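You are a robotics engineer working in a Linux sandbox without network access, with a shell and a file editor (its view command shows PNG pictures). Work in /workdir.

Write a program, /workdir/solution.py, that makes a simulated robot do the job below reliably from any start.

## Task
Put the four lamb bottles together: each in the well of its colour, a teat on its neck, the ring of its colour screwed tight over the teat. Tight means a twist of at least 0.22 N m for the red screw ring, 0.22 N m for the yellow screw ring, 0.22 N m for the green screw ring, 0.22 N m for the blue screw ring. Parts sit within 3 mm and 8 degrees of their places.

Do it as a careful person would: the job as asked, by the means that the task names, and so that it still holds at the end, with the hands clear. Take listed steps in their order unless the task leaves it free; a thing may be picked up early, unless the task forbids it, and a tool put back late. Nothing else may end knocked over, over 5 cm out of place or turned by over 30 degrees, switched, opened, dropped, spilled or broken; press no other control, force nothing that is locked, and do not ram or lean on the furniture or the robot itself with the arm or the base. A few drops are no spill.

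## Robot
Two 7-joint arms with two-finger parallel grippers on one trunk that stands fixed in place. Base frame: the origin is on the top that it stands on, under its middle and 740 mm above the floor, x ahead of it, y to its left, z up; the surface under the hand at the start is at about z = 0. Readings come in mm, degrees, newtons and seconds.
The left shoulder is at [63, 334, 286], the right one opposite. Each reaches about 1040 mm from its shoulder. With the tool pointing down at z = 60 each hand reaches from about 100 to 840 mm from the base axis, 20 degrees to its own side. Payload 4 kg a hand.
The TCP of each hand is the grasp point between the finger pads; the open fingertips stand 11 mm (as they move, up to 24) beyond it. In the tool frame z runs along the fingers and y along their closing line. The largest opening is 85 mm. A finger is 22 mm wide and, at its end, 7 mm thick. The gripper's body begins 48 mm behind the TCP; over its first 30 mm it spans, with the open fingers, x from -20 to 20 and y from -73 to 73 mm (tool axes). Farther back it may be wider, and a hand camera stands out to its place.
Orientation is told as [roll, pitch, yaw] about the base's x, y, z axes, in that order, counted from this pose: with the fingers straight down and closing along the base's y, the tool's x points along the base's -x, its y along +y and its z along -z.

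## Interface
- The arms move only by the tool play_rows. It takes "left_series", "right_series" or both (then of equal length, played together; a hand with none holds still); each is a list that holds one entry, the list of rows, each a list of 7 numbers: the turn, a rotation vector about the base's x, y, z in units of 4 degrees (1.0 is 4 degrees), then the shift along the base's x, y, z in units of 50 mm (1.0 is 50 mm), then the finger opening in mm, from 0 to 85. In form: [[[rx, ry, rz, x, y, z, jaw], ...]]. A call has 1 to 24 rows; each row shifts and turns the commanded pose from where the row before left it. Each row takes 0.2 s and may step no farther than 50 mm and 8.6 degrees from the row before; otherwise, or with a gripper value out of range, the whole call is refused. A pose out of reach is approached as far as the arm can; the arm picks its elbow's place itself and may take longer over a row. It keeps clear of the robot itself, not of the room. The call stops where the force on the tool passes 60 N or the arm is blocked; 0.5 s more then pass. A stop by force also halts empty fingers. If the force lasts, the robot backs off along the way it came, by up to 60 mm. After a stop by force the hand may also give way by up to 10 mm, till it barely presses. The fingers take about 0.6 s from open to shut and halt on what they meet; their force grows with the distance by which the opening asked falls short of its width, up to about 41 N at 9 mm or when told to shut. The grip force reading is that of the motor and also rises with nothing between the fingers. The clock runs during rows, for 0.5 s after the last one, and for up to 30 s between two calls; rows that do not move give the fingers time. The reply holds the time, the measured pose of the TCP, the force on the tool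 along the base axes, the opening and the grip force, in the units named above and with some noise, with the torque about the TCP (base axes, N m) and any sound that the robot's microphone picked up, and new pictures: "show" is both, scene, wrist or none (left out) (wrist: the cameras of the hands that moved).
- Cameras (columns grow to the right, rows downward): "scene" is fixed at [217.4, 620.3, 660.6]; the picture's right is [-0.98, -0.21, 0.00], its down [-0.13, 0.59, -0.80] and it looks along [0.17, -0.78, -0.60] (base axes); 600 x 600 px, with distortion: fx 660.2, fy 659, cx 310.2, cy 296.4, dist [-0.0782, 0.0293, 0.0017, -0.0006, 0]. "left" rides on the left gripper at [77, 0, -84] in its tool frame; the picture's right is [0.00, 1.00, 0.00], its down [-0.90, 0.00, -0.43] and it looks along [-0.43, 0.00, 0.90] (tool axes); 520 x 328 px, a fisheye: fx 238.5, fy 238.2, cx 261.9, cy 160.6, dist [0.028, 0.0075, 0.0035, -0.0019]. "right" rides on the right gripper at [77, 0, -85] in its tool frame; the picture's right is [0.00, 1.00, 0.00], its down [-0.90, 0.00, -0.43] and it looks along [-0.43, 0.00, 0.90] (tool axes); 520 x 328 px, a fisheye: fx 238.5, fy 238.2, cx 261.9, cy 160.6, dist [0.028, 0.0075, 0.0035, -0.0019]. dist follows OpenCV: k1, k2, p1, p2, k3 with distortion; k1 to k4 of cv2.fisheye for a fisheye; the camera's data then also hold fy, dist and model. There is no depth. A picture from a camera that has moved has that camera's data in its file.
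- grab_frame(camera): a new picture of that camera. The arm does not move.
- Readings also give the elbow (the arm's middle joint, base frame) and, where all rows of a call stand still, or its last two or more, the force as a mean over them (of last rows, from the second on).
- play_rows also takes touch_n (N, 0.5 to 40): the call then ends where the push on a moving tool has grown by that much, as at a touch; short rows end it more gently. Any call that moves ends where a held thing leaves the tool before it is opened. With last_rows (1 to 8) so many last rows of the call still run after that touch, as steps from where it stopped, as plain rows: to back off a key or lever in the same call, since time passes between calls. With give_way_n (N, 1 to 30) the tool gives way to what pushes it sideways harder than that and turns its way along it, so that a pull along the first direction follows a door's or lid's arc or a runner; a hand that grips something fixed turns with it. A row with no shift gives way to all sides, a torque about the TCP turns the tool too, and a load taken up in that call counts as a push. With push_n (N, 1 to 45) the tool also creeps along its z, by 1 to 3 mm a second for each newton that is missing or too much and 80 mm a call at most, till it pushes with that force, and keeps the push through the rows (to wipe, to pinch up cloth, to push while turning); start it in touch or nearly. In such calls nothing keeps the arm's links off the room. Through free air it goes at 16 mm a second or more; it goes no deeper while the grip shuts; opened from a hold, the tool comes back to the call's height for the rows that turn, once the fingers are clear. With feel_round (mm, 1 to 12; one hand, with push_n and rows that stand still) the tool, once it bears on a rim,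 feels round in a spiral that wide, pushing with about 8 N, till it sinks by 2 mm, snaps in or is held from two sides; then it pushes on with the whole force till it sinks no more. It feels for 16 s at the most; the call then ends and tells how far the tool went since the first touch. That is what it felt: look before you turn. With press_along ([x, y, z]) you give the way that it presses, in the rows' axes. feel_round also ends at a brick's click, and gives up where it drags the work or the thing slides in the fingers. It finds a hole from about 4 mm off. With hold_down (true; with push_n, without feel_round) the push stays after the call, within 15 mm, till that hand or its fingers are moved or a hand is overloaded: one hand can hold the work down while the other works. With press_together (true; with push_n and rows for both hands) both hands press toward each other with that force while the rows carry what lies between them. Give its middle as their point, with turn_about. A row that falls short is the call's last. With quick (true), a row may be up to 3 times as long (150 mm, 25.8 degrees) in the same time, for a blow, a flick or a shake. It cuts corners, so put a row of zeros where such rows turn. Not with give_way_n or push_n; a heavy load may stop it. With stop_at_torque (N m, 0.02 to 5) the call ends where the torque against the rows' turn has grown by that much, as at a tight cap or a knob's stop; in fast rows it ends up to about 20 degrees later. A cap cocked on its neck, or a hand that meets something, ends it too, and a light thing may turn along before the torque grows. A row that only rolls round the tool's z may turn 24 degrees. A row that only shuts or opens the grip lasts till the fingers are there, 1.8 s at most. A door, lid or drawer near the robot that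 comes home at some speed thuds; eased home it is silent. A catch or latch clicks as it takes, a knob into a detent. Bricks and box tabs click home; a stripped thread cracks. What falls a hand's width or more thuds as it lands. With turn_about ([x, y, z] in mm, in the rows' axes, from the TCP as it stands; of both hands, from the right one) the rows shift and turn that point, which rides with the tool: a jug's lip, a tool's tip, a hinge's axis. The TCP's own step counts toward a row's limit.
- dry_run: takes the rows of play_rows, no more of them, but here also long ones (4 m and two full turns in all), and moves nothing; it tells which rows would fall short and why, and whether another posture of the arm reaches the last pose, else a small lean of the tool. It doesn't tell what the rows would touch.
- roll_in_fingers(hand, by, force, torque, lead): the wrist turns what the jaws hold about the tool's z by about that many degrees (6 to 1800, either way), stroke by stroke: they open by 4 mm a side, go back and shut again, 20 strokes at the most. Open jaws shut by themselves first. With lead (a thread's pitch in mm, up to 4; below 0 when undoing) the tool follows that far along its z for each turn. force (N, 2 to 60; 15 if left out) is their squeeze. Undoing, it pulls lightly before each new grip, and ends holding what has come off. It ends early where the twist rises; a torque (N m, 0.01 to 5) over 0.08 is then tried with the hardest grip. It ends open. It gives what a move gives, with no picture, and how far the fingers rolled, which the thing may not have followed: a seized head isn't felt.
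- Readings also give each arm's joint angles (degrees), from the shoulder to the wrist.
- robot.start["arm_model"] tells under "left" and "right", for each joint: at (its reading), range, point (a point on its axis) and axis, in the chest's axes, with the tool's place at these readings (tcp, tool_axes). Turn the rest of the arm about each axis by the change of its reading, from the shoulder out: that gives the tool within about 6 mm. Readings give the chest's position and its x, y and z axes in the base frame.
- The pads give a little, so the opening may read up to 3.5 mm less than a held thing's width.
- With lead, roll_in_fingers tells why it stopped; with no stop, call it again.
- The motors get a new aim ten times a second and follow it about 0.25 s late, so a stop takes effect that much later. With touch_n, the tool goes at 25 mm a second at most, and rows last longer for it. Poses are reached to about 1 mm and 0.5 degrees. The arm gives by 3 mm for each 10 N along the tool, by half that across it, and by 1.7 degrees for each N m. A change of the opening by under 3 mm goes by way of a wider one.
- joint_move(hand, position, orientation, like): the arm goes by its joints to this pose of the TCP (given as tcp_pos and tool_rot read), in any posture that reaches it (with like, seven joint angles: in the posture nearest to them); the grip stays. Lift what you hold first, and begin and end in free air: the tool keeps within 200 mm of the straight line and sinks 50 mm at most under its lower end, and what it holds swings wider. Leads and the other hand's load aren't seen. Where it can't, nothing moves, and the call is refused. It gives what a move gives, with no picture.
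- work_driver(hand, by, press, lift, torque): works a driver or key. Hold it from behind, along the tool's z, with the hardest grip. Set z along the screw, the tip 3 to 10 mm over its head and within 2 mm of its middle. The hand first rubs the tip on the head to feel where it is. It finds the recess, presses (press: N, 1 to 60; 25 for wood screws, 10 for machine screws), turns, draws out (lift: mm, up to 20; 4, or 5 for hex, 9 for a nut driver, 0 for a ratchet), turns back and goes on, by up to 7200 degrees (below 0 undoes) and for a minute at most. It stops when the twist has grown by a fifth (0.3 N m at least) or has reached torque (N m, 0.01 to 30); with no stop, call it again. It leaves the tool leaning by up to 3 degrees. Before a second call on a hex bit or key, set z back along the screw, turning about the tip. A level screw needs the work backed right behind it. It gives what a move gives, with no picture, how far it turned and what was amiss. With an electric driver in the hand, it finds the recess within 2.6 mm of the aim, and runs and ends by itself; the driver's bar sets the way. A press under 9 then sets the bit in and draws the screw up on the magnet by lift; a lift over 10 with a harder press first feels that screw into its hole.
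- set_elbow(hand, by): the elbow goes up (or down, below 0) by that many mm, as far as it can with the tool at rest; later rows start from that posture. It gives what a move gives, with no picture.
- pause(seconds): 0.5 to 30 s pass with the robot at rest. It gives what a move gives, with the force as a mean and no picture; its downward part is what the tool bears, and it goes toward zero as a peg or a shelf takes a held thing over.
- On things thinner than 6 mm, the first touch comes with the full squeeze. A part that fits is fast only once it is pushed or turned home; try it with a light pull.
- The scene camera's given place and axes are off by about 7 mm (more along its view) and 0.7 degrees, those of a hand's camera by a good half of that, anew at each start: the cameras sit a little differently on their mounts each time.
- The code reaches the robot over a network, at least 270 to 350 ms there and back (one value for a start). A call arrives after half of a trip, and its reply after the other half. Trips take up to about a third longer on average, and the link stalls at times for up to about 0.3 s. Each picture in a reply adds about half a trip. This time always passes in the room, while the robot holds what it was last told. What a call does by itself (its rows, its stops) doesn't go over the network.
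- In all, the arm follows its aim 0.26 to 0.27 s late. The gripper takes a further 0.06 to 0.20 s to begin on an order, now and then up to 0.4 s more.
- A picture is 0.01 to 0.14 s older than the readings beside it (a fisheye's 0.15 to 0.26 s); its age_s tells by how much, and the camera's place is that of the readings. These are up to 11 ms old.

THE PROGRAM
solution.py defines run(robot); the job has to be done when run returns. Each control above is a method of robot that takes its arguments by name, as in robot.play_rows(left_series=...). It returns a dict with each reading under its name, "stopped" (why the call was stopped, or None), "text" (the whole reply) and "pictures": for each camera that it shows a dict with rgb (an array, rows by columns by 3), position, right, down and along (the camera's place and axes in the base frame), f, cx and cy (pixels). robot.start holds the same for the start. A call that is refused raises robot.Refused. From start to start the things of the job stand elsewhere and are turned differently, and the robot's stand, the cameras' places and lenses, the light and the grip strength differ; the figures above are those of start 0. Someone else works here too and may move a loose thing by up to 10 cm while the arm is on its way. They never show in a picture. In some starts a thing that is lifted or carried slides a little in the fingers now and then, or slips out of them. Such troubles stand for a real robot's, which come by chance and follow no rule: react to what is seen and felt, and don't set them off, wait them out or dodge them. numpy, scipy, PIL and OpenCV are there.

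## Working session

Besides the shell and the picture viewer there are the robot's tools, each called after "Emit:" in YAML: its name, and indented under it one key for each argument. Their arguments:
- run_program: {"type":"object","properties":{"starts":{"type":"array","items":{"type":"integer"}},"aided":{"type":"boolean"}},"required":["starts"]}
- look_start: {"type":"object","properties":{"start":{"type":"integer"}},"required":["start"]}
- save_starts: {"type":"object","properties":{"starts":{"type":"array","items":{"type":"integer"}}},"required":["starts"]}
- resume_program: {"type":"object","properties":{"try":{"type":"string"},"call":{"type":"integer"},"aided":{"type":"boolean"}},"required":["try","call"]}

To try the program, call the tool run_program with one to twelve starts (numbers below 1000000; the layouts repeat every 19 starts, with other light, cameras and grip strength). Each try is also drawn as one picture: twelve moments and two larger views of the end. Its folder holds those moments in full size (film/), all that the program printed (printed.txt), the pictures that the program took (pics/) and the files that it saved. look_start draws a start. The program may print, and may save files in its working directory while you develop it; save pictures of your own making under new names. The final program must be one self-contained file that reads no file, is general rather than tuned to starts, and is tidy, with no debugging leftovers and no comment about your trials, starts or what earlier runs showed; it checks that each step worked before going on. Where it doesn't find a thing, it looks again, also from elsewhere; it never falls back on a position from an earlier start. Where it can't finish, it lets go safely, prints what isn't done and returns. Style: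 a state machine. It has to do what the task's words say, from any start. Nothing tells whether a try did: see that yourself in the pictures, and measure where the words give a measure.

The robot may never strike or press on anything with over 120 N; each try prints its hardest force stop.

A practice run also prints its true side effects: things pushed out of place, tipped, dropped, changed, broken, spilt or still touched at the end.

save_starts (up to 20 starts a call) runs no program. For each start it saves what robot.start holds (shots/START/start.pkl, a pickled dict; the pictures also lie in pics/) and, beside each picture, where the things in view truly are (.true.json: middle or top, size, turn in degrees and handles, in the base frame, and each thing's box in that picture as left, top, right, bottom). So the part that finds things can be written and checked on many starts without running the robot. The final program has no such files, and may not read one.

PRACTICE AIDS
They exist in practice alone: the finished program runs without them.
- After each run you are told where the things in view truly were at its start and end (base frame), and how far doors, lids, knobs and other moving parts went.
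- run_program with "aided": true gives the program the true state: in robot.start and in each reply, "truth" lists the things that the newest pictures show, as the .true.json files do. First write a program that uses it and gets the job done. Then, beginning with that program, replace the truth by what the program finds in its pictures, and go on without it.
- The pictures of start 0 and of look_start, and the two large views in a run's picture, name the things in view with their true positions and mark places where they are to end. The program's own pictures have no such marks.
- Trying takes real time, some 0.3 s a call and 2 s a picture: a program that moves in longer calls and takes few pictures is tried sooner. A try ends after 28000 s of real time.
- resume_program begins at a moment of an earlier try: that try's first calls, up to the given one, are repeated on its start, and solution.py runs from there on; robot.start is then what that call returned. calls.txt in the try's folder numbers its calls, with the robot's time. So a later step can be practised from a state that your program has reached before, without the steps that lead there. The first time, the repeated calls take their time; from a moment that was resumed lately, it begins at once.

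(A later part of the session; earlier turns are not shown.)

```bash
cd /workdir && ls . src dev && wc -l src/* && cat src/00_head.py src/10_view.py
```

```text
.:
dev
pics
runs
shots
solution.py
src
start0
tmp

dev:
ba1.py
ba2.py
ba3.py
build.sh
c1.py
ed.py
mont.py
o1.py
o2.py
pr.sh
slides.py
sol.py
stats.py
t1.py
t10.py
t11.py
t12.py
t2.py
t3.py
t4.py
t5.py
t6.py
t7.py
t8.py
t9.py
tr.sh
trace.py
util.py
vis0.py
x1.py
x2.py
x3.py
x4.py
xlib.py

src:
00_head.py
10_view.py
20_shape.py
30_rack.py
40_workplace.py
50_arm.py
60_plan.py
70_job.py
  100 src/00_head.py
  141 src/10_view.py
  204 src/20_shape.py
   82 src/30_rack.py
  377 src/40_workplace.py
  190 src/50_arm.py
  334 src/60_plan.py
  386 src/70_job.py
 1814 total
"""Puts four lamb bottles together: bottles into their wells, teats on, rings screwed tight.

Units are millimetres, degrees, newtons and newton metres. A pose is a 4x4 matrix, in the base
frame unless its name says otherwise. A part's own frame has its origin in the middle of its foot
and z up its axis. The file runs from the bottom layer to the top one: geometry, seeing,
the model of the workplace, planning, the arms, and last the state machine that does the job.
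"""
import contextlib
import heapq
import itertools
from collections import Counter
from dataclasses import dataclass, replace
from functools import partial

import cv2
import numpy as np
from scipy.ndimage import map_coordinates
from scipy.spatial.transform import Rotation

HANDS = ("left", "right")
OTHER, RED, YELLOW, GREEN, BLUE, ORANGE, WOOD, PALE, DARK = range(9)
COLOUR_NAMES = {RED: "red", YELLOW: "yellow", GREEN: "green", BLUE: "blue"}
COLOURS = tuple(COLOUR_NAMES)

RACK_HALF = np.array([180.0, 49.0])
RACK_TOP = 50.2
WELL_PITCH = 88.0
WELL_FLOOR = 10.0
MARK_HALF = np.array([24.0, 7.0])
MARK_OFFSET = 38.2

FIXED = STILL = np.zeros(6)


# ---------------------------------------------------------------------------------------------
# Geometry
# ---------------------------------------------------------------------------------------------

def shift(x=0.0, y=0.0, z=0.0):
    pose = np.eye(4)
    pose[:3, 3] = x, y, z
    return pose


def turn(x=0.0, y=0.0, z=0.0):
    """The turn by a rotation vector."""
    pose = np.eye(4)
    pose[:3, :3] = cv2.Rodrigues(np.radians([float(x), float(y), float(z)]))[0]
    return pose


def flat_pose(x, y, yaw, z=0.0):
    return shift(x, y, z) @ turn(z=yaw)


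def nudge(step):
    """The pose made of a shift (three numbers) and a rotation vector (three more)."""
    return shift(*step[:3]) @ turn(*step[3:])


def inverse(pose):
    result = np.eye(4)
    result[:3, :3] = pose[:3, :3].T
    result[:3, 3] = -pose[:3, 3] @ pose[:3, :3]
    return result


def moved(pose, points):
    """Points moved by a pose; with a stack of poses, a stack of point sets."""
    origin = pose[:3, 3] if pose.ndim == 2 else pose[:, None, :3, 3]
    return np.asarray(points, float) @ pose[..., :3, :3].swapaxes(-1, -2) + origin


def turn_between(first, second):
    """The rotation vector, in the base's axes, that takes the first pose's axes to the second's."""
    return Rotation.from_matrix(second[:3, :3] @ first[:3, :3].T).as_rotvec(degrees=True)


def length(vectors):
    return np.linalg.norm(vectors, axis=-1)


def unit(vectors):
    return vectors / (length(vectors)[..., None] + 1e-12)


def apart(first, second):
    return float(length(first[:3, 3] - second[:3, 3]))


def heading(vector):
    return float(np.degrees(np.arctan2(vector[1], vector[0])))


def tilt_of(pose):
    return float(np.degrees(np.arccos(np.clip(pose[2, 2], -1, 1))))


def wrapped(angle):
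    return (angle + 180.0) % 360.0 - 180.0
# ---------------------------------------------------------------------------------------------
# Pictures
# ---------------------------------------------------------------------------------------------

WOOD_RGB = np.array([120.0, 99.0, 65.0], np.float32)


def hue_saturation_value(rgb):
    hsv = cv2.cvtColor(rgb / np.float32(255), cv2.COLOR_RGB2HSV)
    return (hsv[..., 0] + 40) % 360 - 40, hsv[..., 1], hsv[..., 2]


def balanced(rgb):
    """Takes out a camera's brightness and colour cast, going by the wood of the bench."""
    rgb = rgb.astype(np.float32)
    for low_hue, high_hue in ((28, 48), (33, 42)):
        sample = np.ascontiguousarray(rgb[::3, ::3])
        hue, saturation, value = hue_saturation_value(sample)
        wood = (hue > low_hue) & (hue < high_hue) & (abs(saturation - 0.47) < 0.12) & (value > 0.15)
        if wood.sum() > 200:
            rgb = rgb * (WOOD_RGB / np.median(sample[wood], axis=0))
    return rgb


def colour_classes(rgb):
    hue, saturation, value = hue_saturation_value(cv2.GaussianBlur(rgb, (0, 0), 0.6))
    classes = np.full(hue.shape, OTHER, np.uint8)
    classes[saturation < 0.28] = PALE
    classes[(saturation < 0.36) & (value < 0.24) | (value < 0.07)] = DARK
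    for name, low_hue, high_hue, least_saturation, least_value in (
            (WOOD, 30, 44, 0.36, 0.1), (RED, -20, 15, 0.5, 0.1), (ORANGE, 15, 33, 0.59, 0.1),
            (YELLOW, 37.5, 58, 0.61, 0.15), (GREEN, 85, 170, 0.3, 0.1), (BLUE, 195, 250, 0.3, 0.12)):
        classes[(hue >= low_hue) & (hue < high_hue) & (saturation > least_saturation)
                & (value > least_value)] = name
    return classes


class Camera:
    """What has been learnt about a camera: its true pose relative to the pose that it reports."""

    def __init__(self, name):
        self.name = name
        self.error = np.zeros(6)
        self.calibrated = False


class View:
    """One picture with its colour classes and the camera model that goes with it."""

    def __init__(self, picture, camera):
        self.camera = camera
        self.rgb = balanced(np.asarray(picture["rgb"]))
        self.classes = colour_classes(self.rgb)
        self.reported = shift(*picture["position"])
        axes = np.array([picture["right"], picture["down"], picture["along"]]).T
        self.reported[:3, :3] = Rotation.from_matrix(axes).as_matrix()
        self.focal = np.array([picture["f"], picture.get("fy", picture["f"])])
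        self.centre = np.array([picture["cx"], picture["cy"]])
        self.fisheye = picture.get("model") == "fisheye"
        self.distortion = np.r_[picture.get("dist", []), np.zeros(5)][:5]

    @property
    def pose(self):
        return self.reported @ nudge(self.camera.error)

    @property
    def eye(self):
        return self.pose[:3, 3]

    def _bend(self, local):
        """Where directions in the camera's frame land, in units of the focal length."""
        k = self.distortion
        if self.fisheye:
            radius = length(local[..., :2]) + 1e-9
            angle = np.minimum(np.arctan2(radius, local[..., 2]), 1.5)
            return local[..., :2] * (angle * np.polyval([*k[3::-1], 1], angle ** 2) / radius)[..., None]
        plane = np.clip(local[..., :2] / np.maximum(local[..., 2:], 1e-3), -1.5, 1.5)
        square = (plane ** 2).sum(-1, keepdims=True)
        skew = k[[3, 2]]
        return (plane * (np.polyval([k[4], k[1], k[0], 1], square) + 2 * (plane @ skew)[..., None])
                + square * skew)

    def project(self, points):
        return self._bend(moved(inverse(self.pose), points)) * self.focal + self.centre

    def rays(self, pixels):
        wanted = (np.asarray(pixels, float) - self.centre) / self.focal
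        guess = wanted
        for _ in range(6):
            size = length(guess)[..., None] + 1e-9
            local = np.concatenate([guess, size / np.tan(size) if self.fisheye else size / size], -1)
            guess = guess + wanted - self._bend(local)
        return unit(local) @ self.pose[:3, :3].T

    def on_level(self, pixels, height):
        """The points at this height that the pixels show."""
        eye, rays = self.eye, self.rays(pixels)
        return eye + rays * ((height - eye[2]) / np.minimum(rays[..., 2:], -0.02))

    def class_at(self, pixels):
        """Colour classes at pixels; beyond the picture's edge it is dark, like a finger."""
        column, row = np.rint(pixels[..., 0]).astype(int), np.rint(pixels[..., 1]).astype(int)
        rows, columns = self.classes.shape
        within = (column >= 0) & (column < columns) & (row >= 0) & (row < rows)
        return np.where(within, self.classes[row.clip(0, rows - 1), column.clip(0, columns - 1)], DARK)

    def blobs(self, colour, known=()):
        """The middle and the area of each patch of a colour, outside the hulls of some sets of pixels."""
        mask = (self.classes == colour).astype(np.uint8)
        for pixels in known:
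            hull = cv2.convexHull(np.rint(pixels).astype(np.int32))
            cv2.fillConvexPoly(mask, hull, 0)
            cv2.polylines(mask, [hull], True, 0, thickness=5)
        mask = cv2.morphologyEx(mask, cv2.MORPH_OPEN, cv2.getStructuringElement(cv2.MORPH_CROSS, (3, 3)))
        _, _, stats, middles = cv2.connectedComponentsWithStats(mask, connectivity=4)
        return [(middle, area) for middle, area in zip(middles[1:], stats[1:, 4]) if area >= 14]

    def find_edges(self, colour, pixels, normals, reach):
        """Looks along each normal for where the colour ends: (found, offset in pixels)."""
        steps = np.arange(-reach - 1.5, reach + 1.6, 0.5)
        inside = self.class_at(pixels[:, None] + steps[:, None] * normals[:, None]) == colour
        ends = (inside[:, :-5] & inside[:, 1:-4] & inside[:, 2:-3]
                & ~inside[:, 3:-2] & ~inside[:, 4:-1] & ~inside[:, 5:])
        places = steps[2:-3] + 0.25
        rough = places[np.argmin(np.where(ends, abs(places), np.inf), axis=1)]
        fine = np.arange(-2.5, 2.6, 0.5)
        line = pixels[:, None] + (rough[:, None] + fine)[..., None] * normals[:, None]
        profile = np.stack([map_coordinates(self.rgb[..., channel], [line[..., 1], line[..., 0]],
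                                            order=1, mode="nearest") for channel in range(3)], -1)
        change = unit(profile[:, -1] - profile[:, 0])
        slope = np.einsum("nsc,nc->ns", np.diff(profile, axis=1), change)
        weight = np.maximum(slope - 0.4 * slope.max(axis=1, keepdims=True), 1e-9)
        return ends.any(axis=1), rough + weight @ (fine[:-1] + 0.25) / weight.sum(axis=1)


def meeting_point(views, pixels):
    """Where the rays through one pixel of each view come closest, and by how much they miss that point."""
    rays = [view.rays(pixel) for view, pixel in zip(views, pixels)]
    across = [np.eye(3) - np.outer(ray, ray) for ray in rays]
    point = np.linalg.pinv(sum(across)) @ sum(plane @ view.eye for plane, view in zip(across, views))
    return point, max(length(plane @ (point - view.eye)) for plane, view in zip(across, views))
```

```bash
cd /workdir && cat src/20_shape.py
```

```text
# ---------------------------------------------------------------------------------------------
# The parts' shapes, and fitting them to pictures
# ---------------------------------------------------------------------------------------------

SECTORS = 40
JAW_GAP, NARROW_JAW_GAP = 22.0, 9.0


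def circle(radius, height):
    angles = np.arange(SECTORS) * 2 * np.pi / SECTORS
    return np.c_[radius * np.cos(angles), radius * np.sin(angles), np.full(SECTORS, height)]


def rounded_square(half, corner, height):
    flat = half - corner
    arc = np.radians([0.0, 22.5, 45.0, 67.5, 90.0])
    quarter = np.r_[half + 1j * flat * np.array([0, 1, 2]) / 3, flat * (1 + 1j) + corner * np.exp(1j * arc),
                    flat * np.array([2, 1]) / 3 + 1j * half]
    points = np.concatenate([quarter * 1j ** side for side in range(4)])
    return np.c_[points.real, points.imag, np.full(SECTORS, height)]


class Mesh:
    """A surface spanned between cross-sections; it is white but for the painted bands."""

    def __init__(self, sections, painted_bands=None):
        self.points = np.concatenate(sections)
        index = np.arange(len(self.points)).reshape(-1, SECTORS)
        beside = np.roll(index, -1, axis=1)
        self.faces = np.stack([index[:-1], beside[:-1], beside[1:], index[1:]], -1).reshape(-1, 4)
        corners = self.points[self.faces]
        self.middles = corners.mean(axis=1)
        self.normals = np.cross(corners[:, 2] - corners[:, 0], corners[:, 3] - corners[:, 1])
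        band = np.arange(len(self.faces)) // SECTORS
        self.painted = np.isin(band, band if painted_bands is None else painted_bands)
        upright = np.stack([index[:-1], index[1:], index[:-1], np.roll(index[:-1], 1, axis=1)], -1)
        level = np.stack([index[1:-1], beside[1:-1], index[:-2], index[1:-1]], -1)
        edges = np.concatenate([upright.reshape(-1, 4), level.reshape(-1, 4)])
        self.edge_ends, self.edge_faces = edges[:, :2], edges[:, 2:]


def bottle_mesh():
    body = [rounded_square(25.8, 8.0, height) for height in (2.0, *np.linspace(14.2, 85.4, 8), 98.4)]
    neck = [circle(14.8, height) for height in (112.4, 120.0, 128.0)]
    return Mesh([circle(0.1, 0.0), rounded_square(24.0, 7.0, 0.0), *body, (body[-1] + neck[0]) / 2, *neck,
                 circle(0.1, 128.0)], painted_bands=list(range(3, 10)))


def turned_mesh(*profile):
    return Mesh([circle(radius, height) for radius, height in profile])


@dataclass(frozen=True)
class Hold:
    """Where the fingers take a part."""
    width: float
    height: float           # of the point on the part's axis that lies between the pads
    inset: float            # of that point from the fingertips
    lowest: float = -99.0   # height on the part that the fingertips stay above
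    endwise: bool = False   # whether they close along the axis, and not across it
    gap: float = JAW_GAP    # by which they are wider than the part as they come

    @property
    def opening(self):
        return self.width + self.gap


@dataclass(frozen=True, eq=False)
class Kind:
    name: str
    mesh: Mesh
    blocks: tuple           # (half width, corner radius, bottom, top) of boxes that enclose it
    resting_tilts: tuple    # of its axis, in the ways that it can rest on the bench
    upright_holds: tuple    # the best one first
    fallen_holds: tuple
    seat_height: float      # of its foot, once it is put in its place
    entry_height: float     # of its foot, just before the fit gets close
    seat_slack: float       # how much higher than the seat it may be let go
    seating_force: float
    seating_stride: float

    @property
    def height(self):
        return self.blocks[-1][3]


BOTTLE = Kind("bottle", bottle_mesh(), blocks=((26, 8, 0, 105), (15, 15, 105, 128)), resting_tilts=(0, 90),
              upright_holds=(Hold(52, 83, 15), Hold(30, 121, 7, 112)),
              fallen_holds=(Hold(52, 76, 15), Hold(52, 30, 15), Hold(30, 121, 7, 112)),
              seat_height=WELL_FLOOR, entry_height=RACK_TOP + 6, seat_slack=8.0, seating_force=8.0, seating_stride=3.5)
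TEAT = Kind("teat", turned_mesh((0.1, 0), (10.5, 0), (10.5, 6), (15, 6), (15, 8.4), (10.3, 8.4), (10.3, 15), (10.3, 21),
                                (8.2, 27), (6, 32.5), (6, 39), (6, 46), (6, 52.4), (4, 54.4), (0.1, 54.4)),
            blocks=((15, 15, 0, 24), (8, 8, 24, 54.4)), resting_tilts=(0, 102),
            upright_holds=(Hold(12, 43, 11, 32),),
            fallen_holds=(Hold(20.6, 18, 6, 9.5), Hold(12, 43, 6, 32), Hold(54.4, 27, 8, endwise=True)),
            seat_height=132.0, entry_height=143.0, seat_slack=3.0, seating_force=4.0, seating_stride=1.5)
RING = Kind("ring", turned_mesh((12, 14.6), (15.6, 14.6), (15.6, 0), (20.4, 0), (20.4, 8), (20.4, 16.4), (19.4, 17.4),
                                (12, 17.4), (12, 14.6)),
            blocks=((20.4, 20.4, 0, 17.4),), resting_tilts=(0, 90, 180),
            upright_holds=(Hold(40.3, 9.5, 7.5, 2),), fallen_holds=(Hold(40.3, 8.7, 7.5),),
            seat_height=135.0, entry_height=148.0, seat_slack=7.5, seating_force=4.0, seating_stride=1.5)
KINDS = (BOTTLE, TEAT, RING)
STACK_TOP = TEAT.seat_height + TEAT.height
TIGHT_RING_HEIGHT = 126.0
THREAD_PITCH = 3.0


class Drawing:
    """How a part in a given pose would look in a view, were nothing in front of it."""

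    SCALE = 3

    def __init__(self, view, kind, colour, pose):
        self.view, self.mesh, self.colour = view, kind.mesh, colour
        self.pixels = view.project(moved(pose, self.mesh.points)).clip(-100, 700)
        to_eye = moved(inverse(pose), view.eye) - self.mesh.middles
        facing = (to_eye * self.mesh.normals).sum(axis=1) > 0
        self.shown = np.where(facing, np.where(self.mesh.painted, colour, PALE), OTHER)
        self.corner = np.floor(self.pixels.min(axis=0)) - 3
        size = (np.ceil(self.pixels.max(axis=0)) + 4 - self.corner).astype(int) * self.SCALE
        self.image = np.zeros(size[::-1], np.uint8)
        polygons = np.rint((self.pixels - self.corner) * self.SCALE * 16).astype(np.int32)[self.mesh.faces]
        order = np.argsort(-length(to_eye))
        for face in order[facing[order]]:
            cv2.fillConvexPoly(self.image, polygons[face], int(self.shown[face]), shift=4)

    def _drawn_at(self, pixels):
        column, row = np.rint((pixels - self.corner) * self.SCALE).astype(int).T
        return self.image[row, column]

    def area(self, colour):
        """The pixels of the picture that would show this colour."""
        return np.argwhere(self.image[::self.SCALE, ::self.SCALE] == colour)[:, ::-1] + self.corner

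    def share(self, observed=None):
        """The share of the part that the picture shows in its proper colours, or else in the given one."""
        hits = [self.view.class_at(self.area(colour)) == (colour if observed is None else observed)
                for colour in (self.colour, PALE)]
        return float(np.concatenate(hits + [[False]]).mean())

    def outline(self):
        """Visible borders of the colours: points of the part, their pixels, outward normals, colours."""
        sides = self.shown[self.mesh.edge_faces]
        border = sides[:, 0] != sides[:, 1]
        ends = self.mesh.edge_ends[border]
        colours = np.where((sides[border] == self.colour).any(axis=1), self.colour, PALE)
        pixels = self.pixels[ends].mean(axis=1)
        normals = unit((self.pixels[ends[:, 1]] - self.pixels[ends[:, 0]])[:, ::-1] * [1, -1])
        ahead, behind = (self._drawn_at(pixels + side * normals) == colours for side in (0.7, -0.7))
        normals[ahead] *= -1
        visible = ahead != behind
        return self.mesh.points[ends].mean(axis=1)[visible], pixels[visible], normals[visible], colours[visible]

    def matched_outline(self, reach):
        """The outline's points, whether the picture has an edge near each, its pixel, its normal, its offset."""
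        points, pixels, normals, colours = self.outline()
        found, offsets = np.zeros(len(points), bool), np.zeros(len(points))
        for colour in np.unique(colours):
            chosen = colours == colour
            found[chosen], offsets[chosen] = self.view.find_edges(colour, pixels[chosen], normals[chosen], reach)
        return points, found, pixels + offsets[:, None] * normals, normals, offsets

    def quality(self):
        """From 0 to 1: how well both the colours and the outline agree with the picture."""
        _, found, _, _, offsets = self.matched_outline(2.0)
        return self.share() * float(np.append(found & (abs(offsets) < 1.3), False).mean())


def fit_edges(views, placed, matched, freedom, reaches):
    """Finds the values for which a shape's outline lies on the edges in the views; returns its pose.

    placed(values) gives the pose, and matched(values, reach) the points, edges and normals of each
    view. freedom says how far from zero each value may be expected (0: not at all).
    """
    basis = np.diag(np.asarray(freedom, float))[np.flatnonzero(freedom)]

    def misses(amounts):
        pose = placed(amounts @ basis)
        return np.concatenate([((view.project(moved(pose, points)) - edges) * normals).sum(axis=1)
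                               for view, (points, edges, normals) in zip(views, matches)])

    amounts, identity = np.zeros(len(basis)), np.eye(len(basis))
    for reach in reaches:
        matches = matched(amounts @ basis, reach)
        for _ in range(3):
            miss = misses(amounts)
            slopes = np.stack([(misses(amounts + 0.01 * step) - miss) / 0.01 for step in identity], -1)
            weighted = slopes.T / (1 + (miss / (0.3 * reach)) ** 2)
            amounts = amounts - np.linalg.solve(weighted @ slopes + identity, weighted @ miss + amounts)
    return placed(amounts @ basis)


def fit_pose(views, kind, colour, pose, freedom, reaches=(7.0, 4.0, 2.5, 2.0)):
    """Shifts a part along the base's axes, and turns it about its middle, till its outline lies on the edges."""
    middle = moved(pose, [0, 0, kind.height / 2])

    def placed(values):
        return shift(*middle) @ nudge(values) @ shift(*-middle) @ pose

    def matched(values, reach):
        outlines = [Drawing(view, kind, colour, placed(values)).matched_outline(reach) for view in views]
        return [(points[found], edges[found], normals[found]) for points, found, edges, normals, _ in outlines]

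    return fit_edges(views, placed, matched, freedom, reaches)
```

```bash
cd /workdir && cat src/40_workplace.py
```

```text
# ---------------------------------------------------------------------------------------------
# The workplace: what stands where
# ---------------------------------------------------------------------------------------------

# In the rack's frame: the part of the bench that belongs to this job, and the room for the arms.
BENCH_LOW, BENCH_HIGH = np.array([-600.0, -340.0]), np.array([800.0, 480.0])
ROOM_HIGH = np.array([900.0, 480.0])
CLUTTER_TOP = 290.0

CLOSE_RANGE, SIGHT_RANGE = 300.0, 560.0
SMALLEST_PATCH = 120.0          # square millimetres
POSSIBLE, LIKELY = 0.3, 0.4     # qualities of a fit
FREE = (10, 10, 10, 20, 20, 20)

LEAFLET_HALF_WIDTH = 210.0
LEAFLET_LENGTH = 306.0
LEAFLET_LEAN = 30.0


@dataclass
class Solid:
    """A box with rounded upright edges, and the margin that the arms keep from it."""
    middle: np.ndarray
    half: tuple
    corner: float = 0.0
    margin: float = 0.0

    def distance(self, points):
        x, y, z = np.moveaxis(abs(moved(inverse(self.middle), points)) - self.half, -1, 0)
        side = np.hypot(np.maximum(x + self.corner, 0), np.maximum(y + self.corner, 0)) - self.corner
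        side += np.minimum(np.maximum(x, y) + self.corner, 0)
        return np.hypot(np.maximum(side, 0), np.maximum(z, 0)) + np.minimum(np.maximum(side, z), 0)


def rod(start, end, radius, margin):
    way = np.subtract(end, start)
    slope = np.degrees(np.arccos(unit(way)[2]))
    middle = shift(*(start + way / 2)) @ turn(z=heading(way)) @ turn(y=slope)
    return Solid(middle, (radius, radius, length(way) / 2), radius, margin)


def in_sight(eyes, points, solids):
    """Whether the straight lines from the eyes to the points miss all the solids."""
    lines = np.linspace(*np.broadcast_arrays(points, eyes), 70)
    return np.all([solid.distance(lines).min(axis=0) > 0 for solid in solids], axis=0)


def flat_poses(places):
    """The poses for rows of x, y and yaw."""
    poses = np.tile(np.eye(4), (len(places), 1, 1))
    poses[:, :3, :3] = Rotation.from_euler("z", places[:, 2], degrees=True).as_matrix()
    poses[:, :2, 3] = places[:, :2]
    return poses


def grid(*ranges):
    return np.stack(np.meshgrid(*ranges, indexing="ij"), -1).reshape(-1, len(ranges)).astype(float)


def find_leaflets(views, rack):
    """The poses of the lower edges of the white panels that lean behind the rack."""
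    bottom = [(x, 0, 0, 0, 0, -1) for x in np.linspace(-0.9, 0.9, 8) * LEAFLET_HALF_WIDTH]
    sides = [(side * LEAFLET_HALF_WIDTH, 0, z, side, 0, 0) for side in (-1, 1) for z in (30, 80, 140, 200)]
    border, outward = np.split(np.array(bottom + sides), 2, axis=1)

    def scores(places, gap):
        samples = moved(turn(x=-LEAFLET_LEAN), np.r_[border - gap * outward, border + gap * outward])
        points = moved(rack @ flat_poses(places), samples)
        total = 0
        for view in views:
            inside, outside = np.split(view.class_at(view.project(points)), 2, axis=1)
            total = total + ((inside == PALE) & (outside == WOOD)).sum(axis=1) - (inside == WOOD).sum(axis=1)
        return total

    places = grid(np.arange(-1100, 400, 25), np.arange(110, 400, 25), np.arange(-18, 19, 6))
    rough, leaflets = scores(places, 22.0), []
    while len(leaflets) < 2 and rough.max() >= 6:
        best = places[rough.argmax()]
        for gap in (12.0, 6.0):
            nearby = best + grid(*[np.arange(-3, 4)] * 3) * [gap / 2, gap / 2, gap / 8]
            fine = scores(nearby, gap)
            best = nearby[fine == fine.max()].mean(axis=0)
        leaflets.append(rack @ flat_pose(*best))
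        rough[abs(places[:, 0] - best[0]) < 2 * LEAFLET_HALF_WIDTH] = 0
    return leaflets


@dataclass(eq=False)
class Part:
    kind: Kind
    colour: int
    pose: np.ndarray
    quality: float = 0.0        # of the fit that the pose comes from,
    seen_from: float = np.inf   # and how far off the camera was
    hold: Hold = None           # by which it is held, if it is

    @property
    def name(self):
        return f"{COLOUR_NAMES.get(self.colour, 'rubber')} {self.kind.name}"

    @property
    def middle(self):
        return moved(self.pose, [0, 0, self.kind.height / 2])

    @property
    def points(self):
        return moved(self.pose, self.kind.mesh.points)

    @property
    def bottom(self):
        return self.points[:, 2].min()

    @property
    def top(self):
        return self.points[:, 2].max()

    @property
    def standing(self):
        """Whether it stands upright on the bench."""
        return tilt_of(self.pose) < 0.1 and abs(self.bottom) < 0.1

    @property
    def tipped(self):
        """Whether its axis is far from the vertical."""
        return 20 < tilt_of(self.pose) < 160

    def holds(self):
        holds = self.kind.upright_holds if tilt_of(self.pose) <= 20 else self.kind.fallen_holds
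        return [replace(hold, gap=gap) for hold in holds for gap in (JAW_GAP, NARROW_JAW_GAP)]

    def solids(self):
        return [Solid(self.pose @ shift(z=(low + high) / 2), (half, half, (high - low) / 2), corner, 3.0)
                for half, corner, low, high in self.kind.blocks]

    def at(self, pose):
        return Part(self.kind, self.colour, pose, hold=self.hold)

    def drawn(self, view):
        return Drawing(view, self.kind, self.colour, self.pose)

    def range_in(self, view):
        return float(length(view.eye - self.middle))

    def fitted(self, views, freedom):
        """The same part, shifted and turned within some freedom till it fits the views."""
        part = self.at(fit_pose(views, self.kind, self.colour, self.pose, freedom))
        part.quality = float(np.mean([part.drawn(view).quality() for view in views]))
        part.seen_from = min(map(part.range_in, views))
        return part

    def refitted(self, view):
        """The same part, slid and turned on what it rests on till it fits the view."""
        return self.fitted([view], [10, 10, 0, 0, 0, 15 * (self.kind is BOTTLE or self.tipped)])

    def right_way_up(self, view):
        """A ring that lies flat looks much the same either way up: this is the way that fits the view better."""
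        if self.kind is not RING or self.tipped:
            return self
        turned_over = self.at(self.pose @ shift(z=RING.height) @ turn(y=180)).refitted(view)
        return max((self, turned_over), key=lambda part: part.quality + 0.03 * part.pose[2, 2])

    def plainly_in(self, view, blinds):
        """Whether the view must show the part, if it is there."""
        return (self.range_in(view) < SIGHT_RANGE and self.drawn(view).share(DARK) < 0.3
                and in_sight(view.eye, self.points[self.points[:, 2] > 4][::37], blinds).mean() > 0.8)


def best_fit(parts, least_quality):
    return max((part for part in parts if part.quality > least_quality), key=lambda part: part.quality, default=None)


def kinds_of(colour):
    return (TEAT,) if colour == ORANGE else (BOTTLE, RING)


def standing_part(view, colour, pixel, area):
    """The part that stands on the bench and makes this patch of colour, or None."""
    fits = []
    for kind in kinds_of(colour):
        anchor, guesses = view.on_level(pixel, kind.height / 2), []
        for yaw in (0, 22, 45, 67) if kind is BOTTLE else (0,):
            patch = Drawing(view, kind, colour, flat_pose(*anchor[:2], yaw)).area(colour)
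            if 0.4 * len(patch) < area < 2.0 * len(patch):
                place = 2 * anchor - view.on_level(patch.mean(axis=0), anchor[2])
                guesses.append(Part(kind, colour, flat_pose(*place[:2], yaw)))
        guesses.sort(key=lambda guess: guess.drawn(view).share())
        fits += [guess.refitted(view) for guess in guesses[-2:]]
    return best_fit(fits, LIKELY)


def fallen_part(views, colour, point):
    """The part that makes a patch of colour at this point in both views, however it lies; or None."""
    fits = []
    for kind in kinds_of(colour):
        guesses = []
        for tilt, yaw in grid(range(0, 181, 30), range(0, 360, 24)):
            guess = Part(kind, colour, shift(*point) @ turn(z=yaw) @ turn(y=tilt) @ shift(z=-kind.height / 2))
            patches = [guess.drawn(view).area(colour) for view in views] if tilt % 180 or yaw < 90 else [()]
            if all(map(len, patches)):
                drawn_point = meeting_point(views, [patch.mean(axis=0) for patch in patches])[0]
                guesses.append(guess.at(shift(*point - drawn_point) @ guess.pose))
        guesses.sort(key=lambda guess: sum(guess.drawn(view).share() for view in views))
        fits += [guess.fitted(views, FREE) for guess in guesses[-10:]]
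    fits.sort(key=lambda fit: fit.quality)
    return best_fit([fit.fitted(views, FREE) for fit in fits[-3:]], POSSIBLE)


class Workplace:
    """All that is known about the bench; every view brings it up to date."""

    def __init__(self):
        self.rack = None
        self.leaflets = []
        self.loose = []
        self.seated = {}        # by kind and the colour of the well
        self.tight = set()      # colours of the wells
        self.unsearched = np.zeros((0, 3))
        self.clues = []         # colours and points of the patches that no known part accounts for
        self.examined = []      # points that have had a close look in this search

    def in_place(self, kind, well):
        """The part that belongs in a well's stack, in its proper pose."""
        height = TIGHT_RING_HEIGHT if kind is RING and well in self.tight else kind.seat_height
        return Part(kind, ORANGE if kind is TEAT else well, self.rack @ shift(well_x(well), 0, height))

    def seat_in_view(self, kind, well, view):
        """The seat as a view from just above it shows it: by the rack's marks, or by the part beneath."""
        if kind is BOTTLE:
            rack = fit_marks([view], self.rack, [1, 1, 0, 0, 0, 0.3], FIXED, (3.0, 2.0))
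            return rack @ shift(well_x(well), 0, kind.seat_height)
        beneath = self.stack(well)[-1]
        pose = fit_pose([view], beneath.kind, beneath.colour, beneath.pose, [0.5, 0.5, 0, 0, 0, 0], (3.0, 2.0))
        return shift(*pose[:2, 3], kind.seat_height)

    def seated_in_views(self, kind, well, views):
        """The part that the views show sitting in this place, or None. It takes two views to tell a tilt."""
        proper, stereo = self.in_place(kind, well), len(views) > 1
        part = proper.fitted(views, [1, 1, 4 * (stereo or kind is RING), 3 * stereo, 3 * stereo, 2 * (kind is BOTTLE)])
        off = (part.pose - proper.pose)[:3, 3]
        sits = length(off[:2]) < 4.0 and -6.0 < off[2] < 3.5 and tilt_of(part.pose) < 8 and part.quality > POSSIBLE
        return part if sits else None

    def note_seated(self, part, well):
        self.seated[part.kind, well] = part
        if part.kind is not TEAT or all((TEAT, well) in self.seated for well in COLOURS):
            self.loose = [other for other in self.loose if other.name != part.name]

    def stack(self, well):
        return [self.seated[kind, well] for kind in KINDS if (kind, well) in self.seated]

    def vacancies(self, kind):
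        """The wells that are ready for a part of this kind."""
        return [well for well in COLOURS if len(self.stack(well)) == KINDS.index(kind)]

    def wells_for(self, part):
        return [well for well in self.vacancies(part.kind) if part.colour in (well, ORANGE)]

    def lacking(self, kind):
        """The colours of the parts of a kind that are wanted and have not been found."""
        found = Counter(part.colour for part in self.loose if part.kind is kind)
        return set(Counter(self.in_place(kind, well).colour for well in self.vacancies(kind)) - found)

    def loose_top(self):
        """How high a part may stand that is still about, wherever it has been moved to."""
        about = [kind.height for kind in KINDS if any((kind, well) not in self.seated for well in COLOURS)]
        return max([RACK_TOP, *about])

    def top_near(self, point):
        """The height of the tallest thing that a hand must clear as it leaves a point."""
        near = [part.top for part in self.seated.values() if length((part.middle - point)[:2]) < 120]
        return max([self.loose_top(), *near])

    def on_bench(self, point):
        place = moved(inverse(self.rack), point)[:2]
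        return bool(np.all((place > BENCH_LOW) & (place < BENCH_HIGH)))

    def surroundings(self):
        """The solids that bound the room for this job."""
        far = 2000.0
        solids = [Solid(self.rack @ shift(x=BENCH_LOW[0] - far), (far, far, CLUTTER_TOP)),
                  Solid(self.rack @ shift(x=ROOM_HIGH[0] + far), (far, far, far)),
                  Solid(self.rack @ shift(y=ROOM_HIGH[1] + far), (far, far, far))]
        for leaflet in self.leaflets:
            solids.append(Solid(leaflet @ turn(x=-LEAFLET_LEAN) @ shift(0, 80, LEAFLET_LENGTH / 2),
                                (LEAFLET_HALF_WIDTH, 80, LEAFLET_LENGTH / 2), margin=10.0))
        return solids

    def fixtures(self):
        """The solids of all but the parts."""
        return [] if self.rack is None else [Solid(self.rack, (*RACK_HALF, RACK_TOP), margin=2.0), *self.surroundings()]

    def part_solids(self, ignored=()):
        return [solid for part in (*self.loose, *self.seated.values()) if part not in ignored
                for solid in part.solids()]

    def bench_spots(self, spacing, border):
        """A grid of points just above the bench."""
        return moved(self.rack, grid(*map(np.arange, BENCH_LOW + border, BENCH_HIGH - border, [spacing] * 2), [15]))

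    def start_search(self, near):
        """Has the whole bench looked over anew, beginning at a point."""
        spots = self.bench_spots(60.0, 30.0)
        spots = spots[np.min([solid.distance(spots) for solid in self.fixtures()], axis=0) > 5]
        self.unsearched, self.examined = spots[np.argsort(length(spots - near))], []

    def note_lost(self, part):
        """Forgets a part, and starts a search with a close look at where it was last."""
        self.loose = [other for other in self.loose if other is not part]
        self.seated = {place: other for place, other in self.seated.items() if other is not part}
        plumb_line = grid(part.middle[:1], part.middle[1:2], np.arange(20.0, STACK_TOP + 20, 5.0))
        free = np.min([solid.distance(plumb_line) for solid in self.fixtures() + self.part_solids()], axis=0) > 8
        self.start_search(plumb_line[0])
        self.clues.insert(0, (part.colour, plumb_line[free.argmax()]))

    def take_in(self, view, robot_solids):
        """Checks the known parts against a view, and adds those that it shows anew."""
        def missing(part, ignored):
            return part.plainly_in(view, self.fixtures() + robot_solids + self.part_solids(ignored))

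        for stack in map(self.stack, set(COLOURS) - self.tight):
            if len(stack) > 1 and stack[-1].drawn(view).share() < 0.2 and missing(stack[-1], stack):
                self.note_lost(stack[-1])
        for part in list(self.loose):
            nearer = part.range_in(view) < max(CLOSE_RANGE, part.seen_from)
            shown = part.drawn(view).share() > 0.2
            refitted = best_fit([part.refitted(view)], POSSIBLE) if shown else None
            if nearer and refitted or not refitted and (nearer or not shown) and missing(part, [part]):
                self.loose = [other for other in self.loose if other is not part]
                self._add(refitted)
        for patch in self._strange_patches(view):
            self._add(standing_part(view, *patch))
        clues = [(colour, view.on_level(pixel, 20.0)) for colour, pixel, _ in self._strange_patches(view)]
        spots, blinds = self.unsearched, self.fixtures() + robot_solids + self.part_solids()
        around = spots[:, None] + grid((-35, 35), (-35, 35), [0])
        covered = np.all([(view.class_at(view.project(around)) != DARK).all(axis=1),
                          length(spots - view.eye) < SIGHT_RANGE, in_sight(view.eye, spots, blinds),
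                          *(length(spots - point) > 50 for _, point in clues)], axis=0)
        self.unsearched = spots[~covered]
        self.clues = [clue for clue in clues if all(length((clue[1] - point)[:2]) > 40 for point in self.examined)]

    def take_in_pair(self, views):
        """Adds what only two views make sure of: parts that have dropped into place, and fallen ones."""
        for kind in KINDS:
            for well in self.vacancies(kind):
                near = all(self.in_place(kind, well).range_in(view) < 1.4 * CLOSE_RANGE for view in views)
                part = self.seated_in_views(kind, well, views) if near else None
                if part is not None:
                    self.note_seated(part, well)
        for (colour, first, _), (other_colour, second, _) in itertools.product(*map(self._strange_patches, views)):
            point, miss = meeting_point(views, [first, second])
            if colour == other_colour and miss < 20 and -30 < point[2] < STACK_TOP:
                self._add(fallen_part(views, colour, point))

    def _strange_patches(self, view):
        """The colour, the middle and the area of each patch on the bench that nothing known accounts for."""
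        patches = []
        for colour in (*COLOURS, ORANGE):
            known = [part.points for part in (*self.loose, *self.seated.values()) if part.colour == colour]
            if colour != ORANGE:
                corners = grid((-1, 1), (-1, 1), [0]) * [*MARK_HALF, 0]
                known += [moved(self.rack, middle + corners) for middle in mark_middles(colour)]
            for pixel, area in view.blobs(colour, map(view.project, known)):
                anchor = view.on_level(pixel, 20.0)
                big = area * (length(anchor - view.eye) / view.focal[0]) ** 2 > SMALLEST_PATCH
                if big and self.on_bench(anchor) and in_sight(view.eye, anchor, self.surroundings()):
                    patches.append((colour, pixel, area))
        return sorted(patches, key=lambda patch: -patch[2])

    def _add(self, part):
        """Of two sightings in one place, the one that fits better from nearer by is kept."""
        if (part is None or (part.kind, part.colour) in self.seated or part.bottom < -8
                or min(solid.distance(part.middle) for solid in self.fixtures()) < -5 and part.standing):
            return
        rivals = [other for other in self.loose if other.colour == part.colour
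                  and min(solid.distance(part.points).min() for solid in other.solids()) < -5]
        if all(part.quality / part.seen_from > other.quality / other.seen_from for other in rivals):
            self.loose = [other for other in self.loose if other not in rivals] + [part]
```

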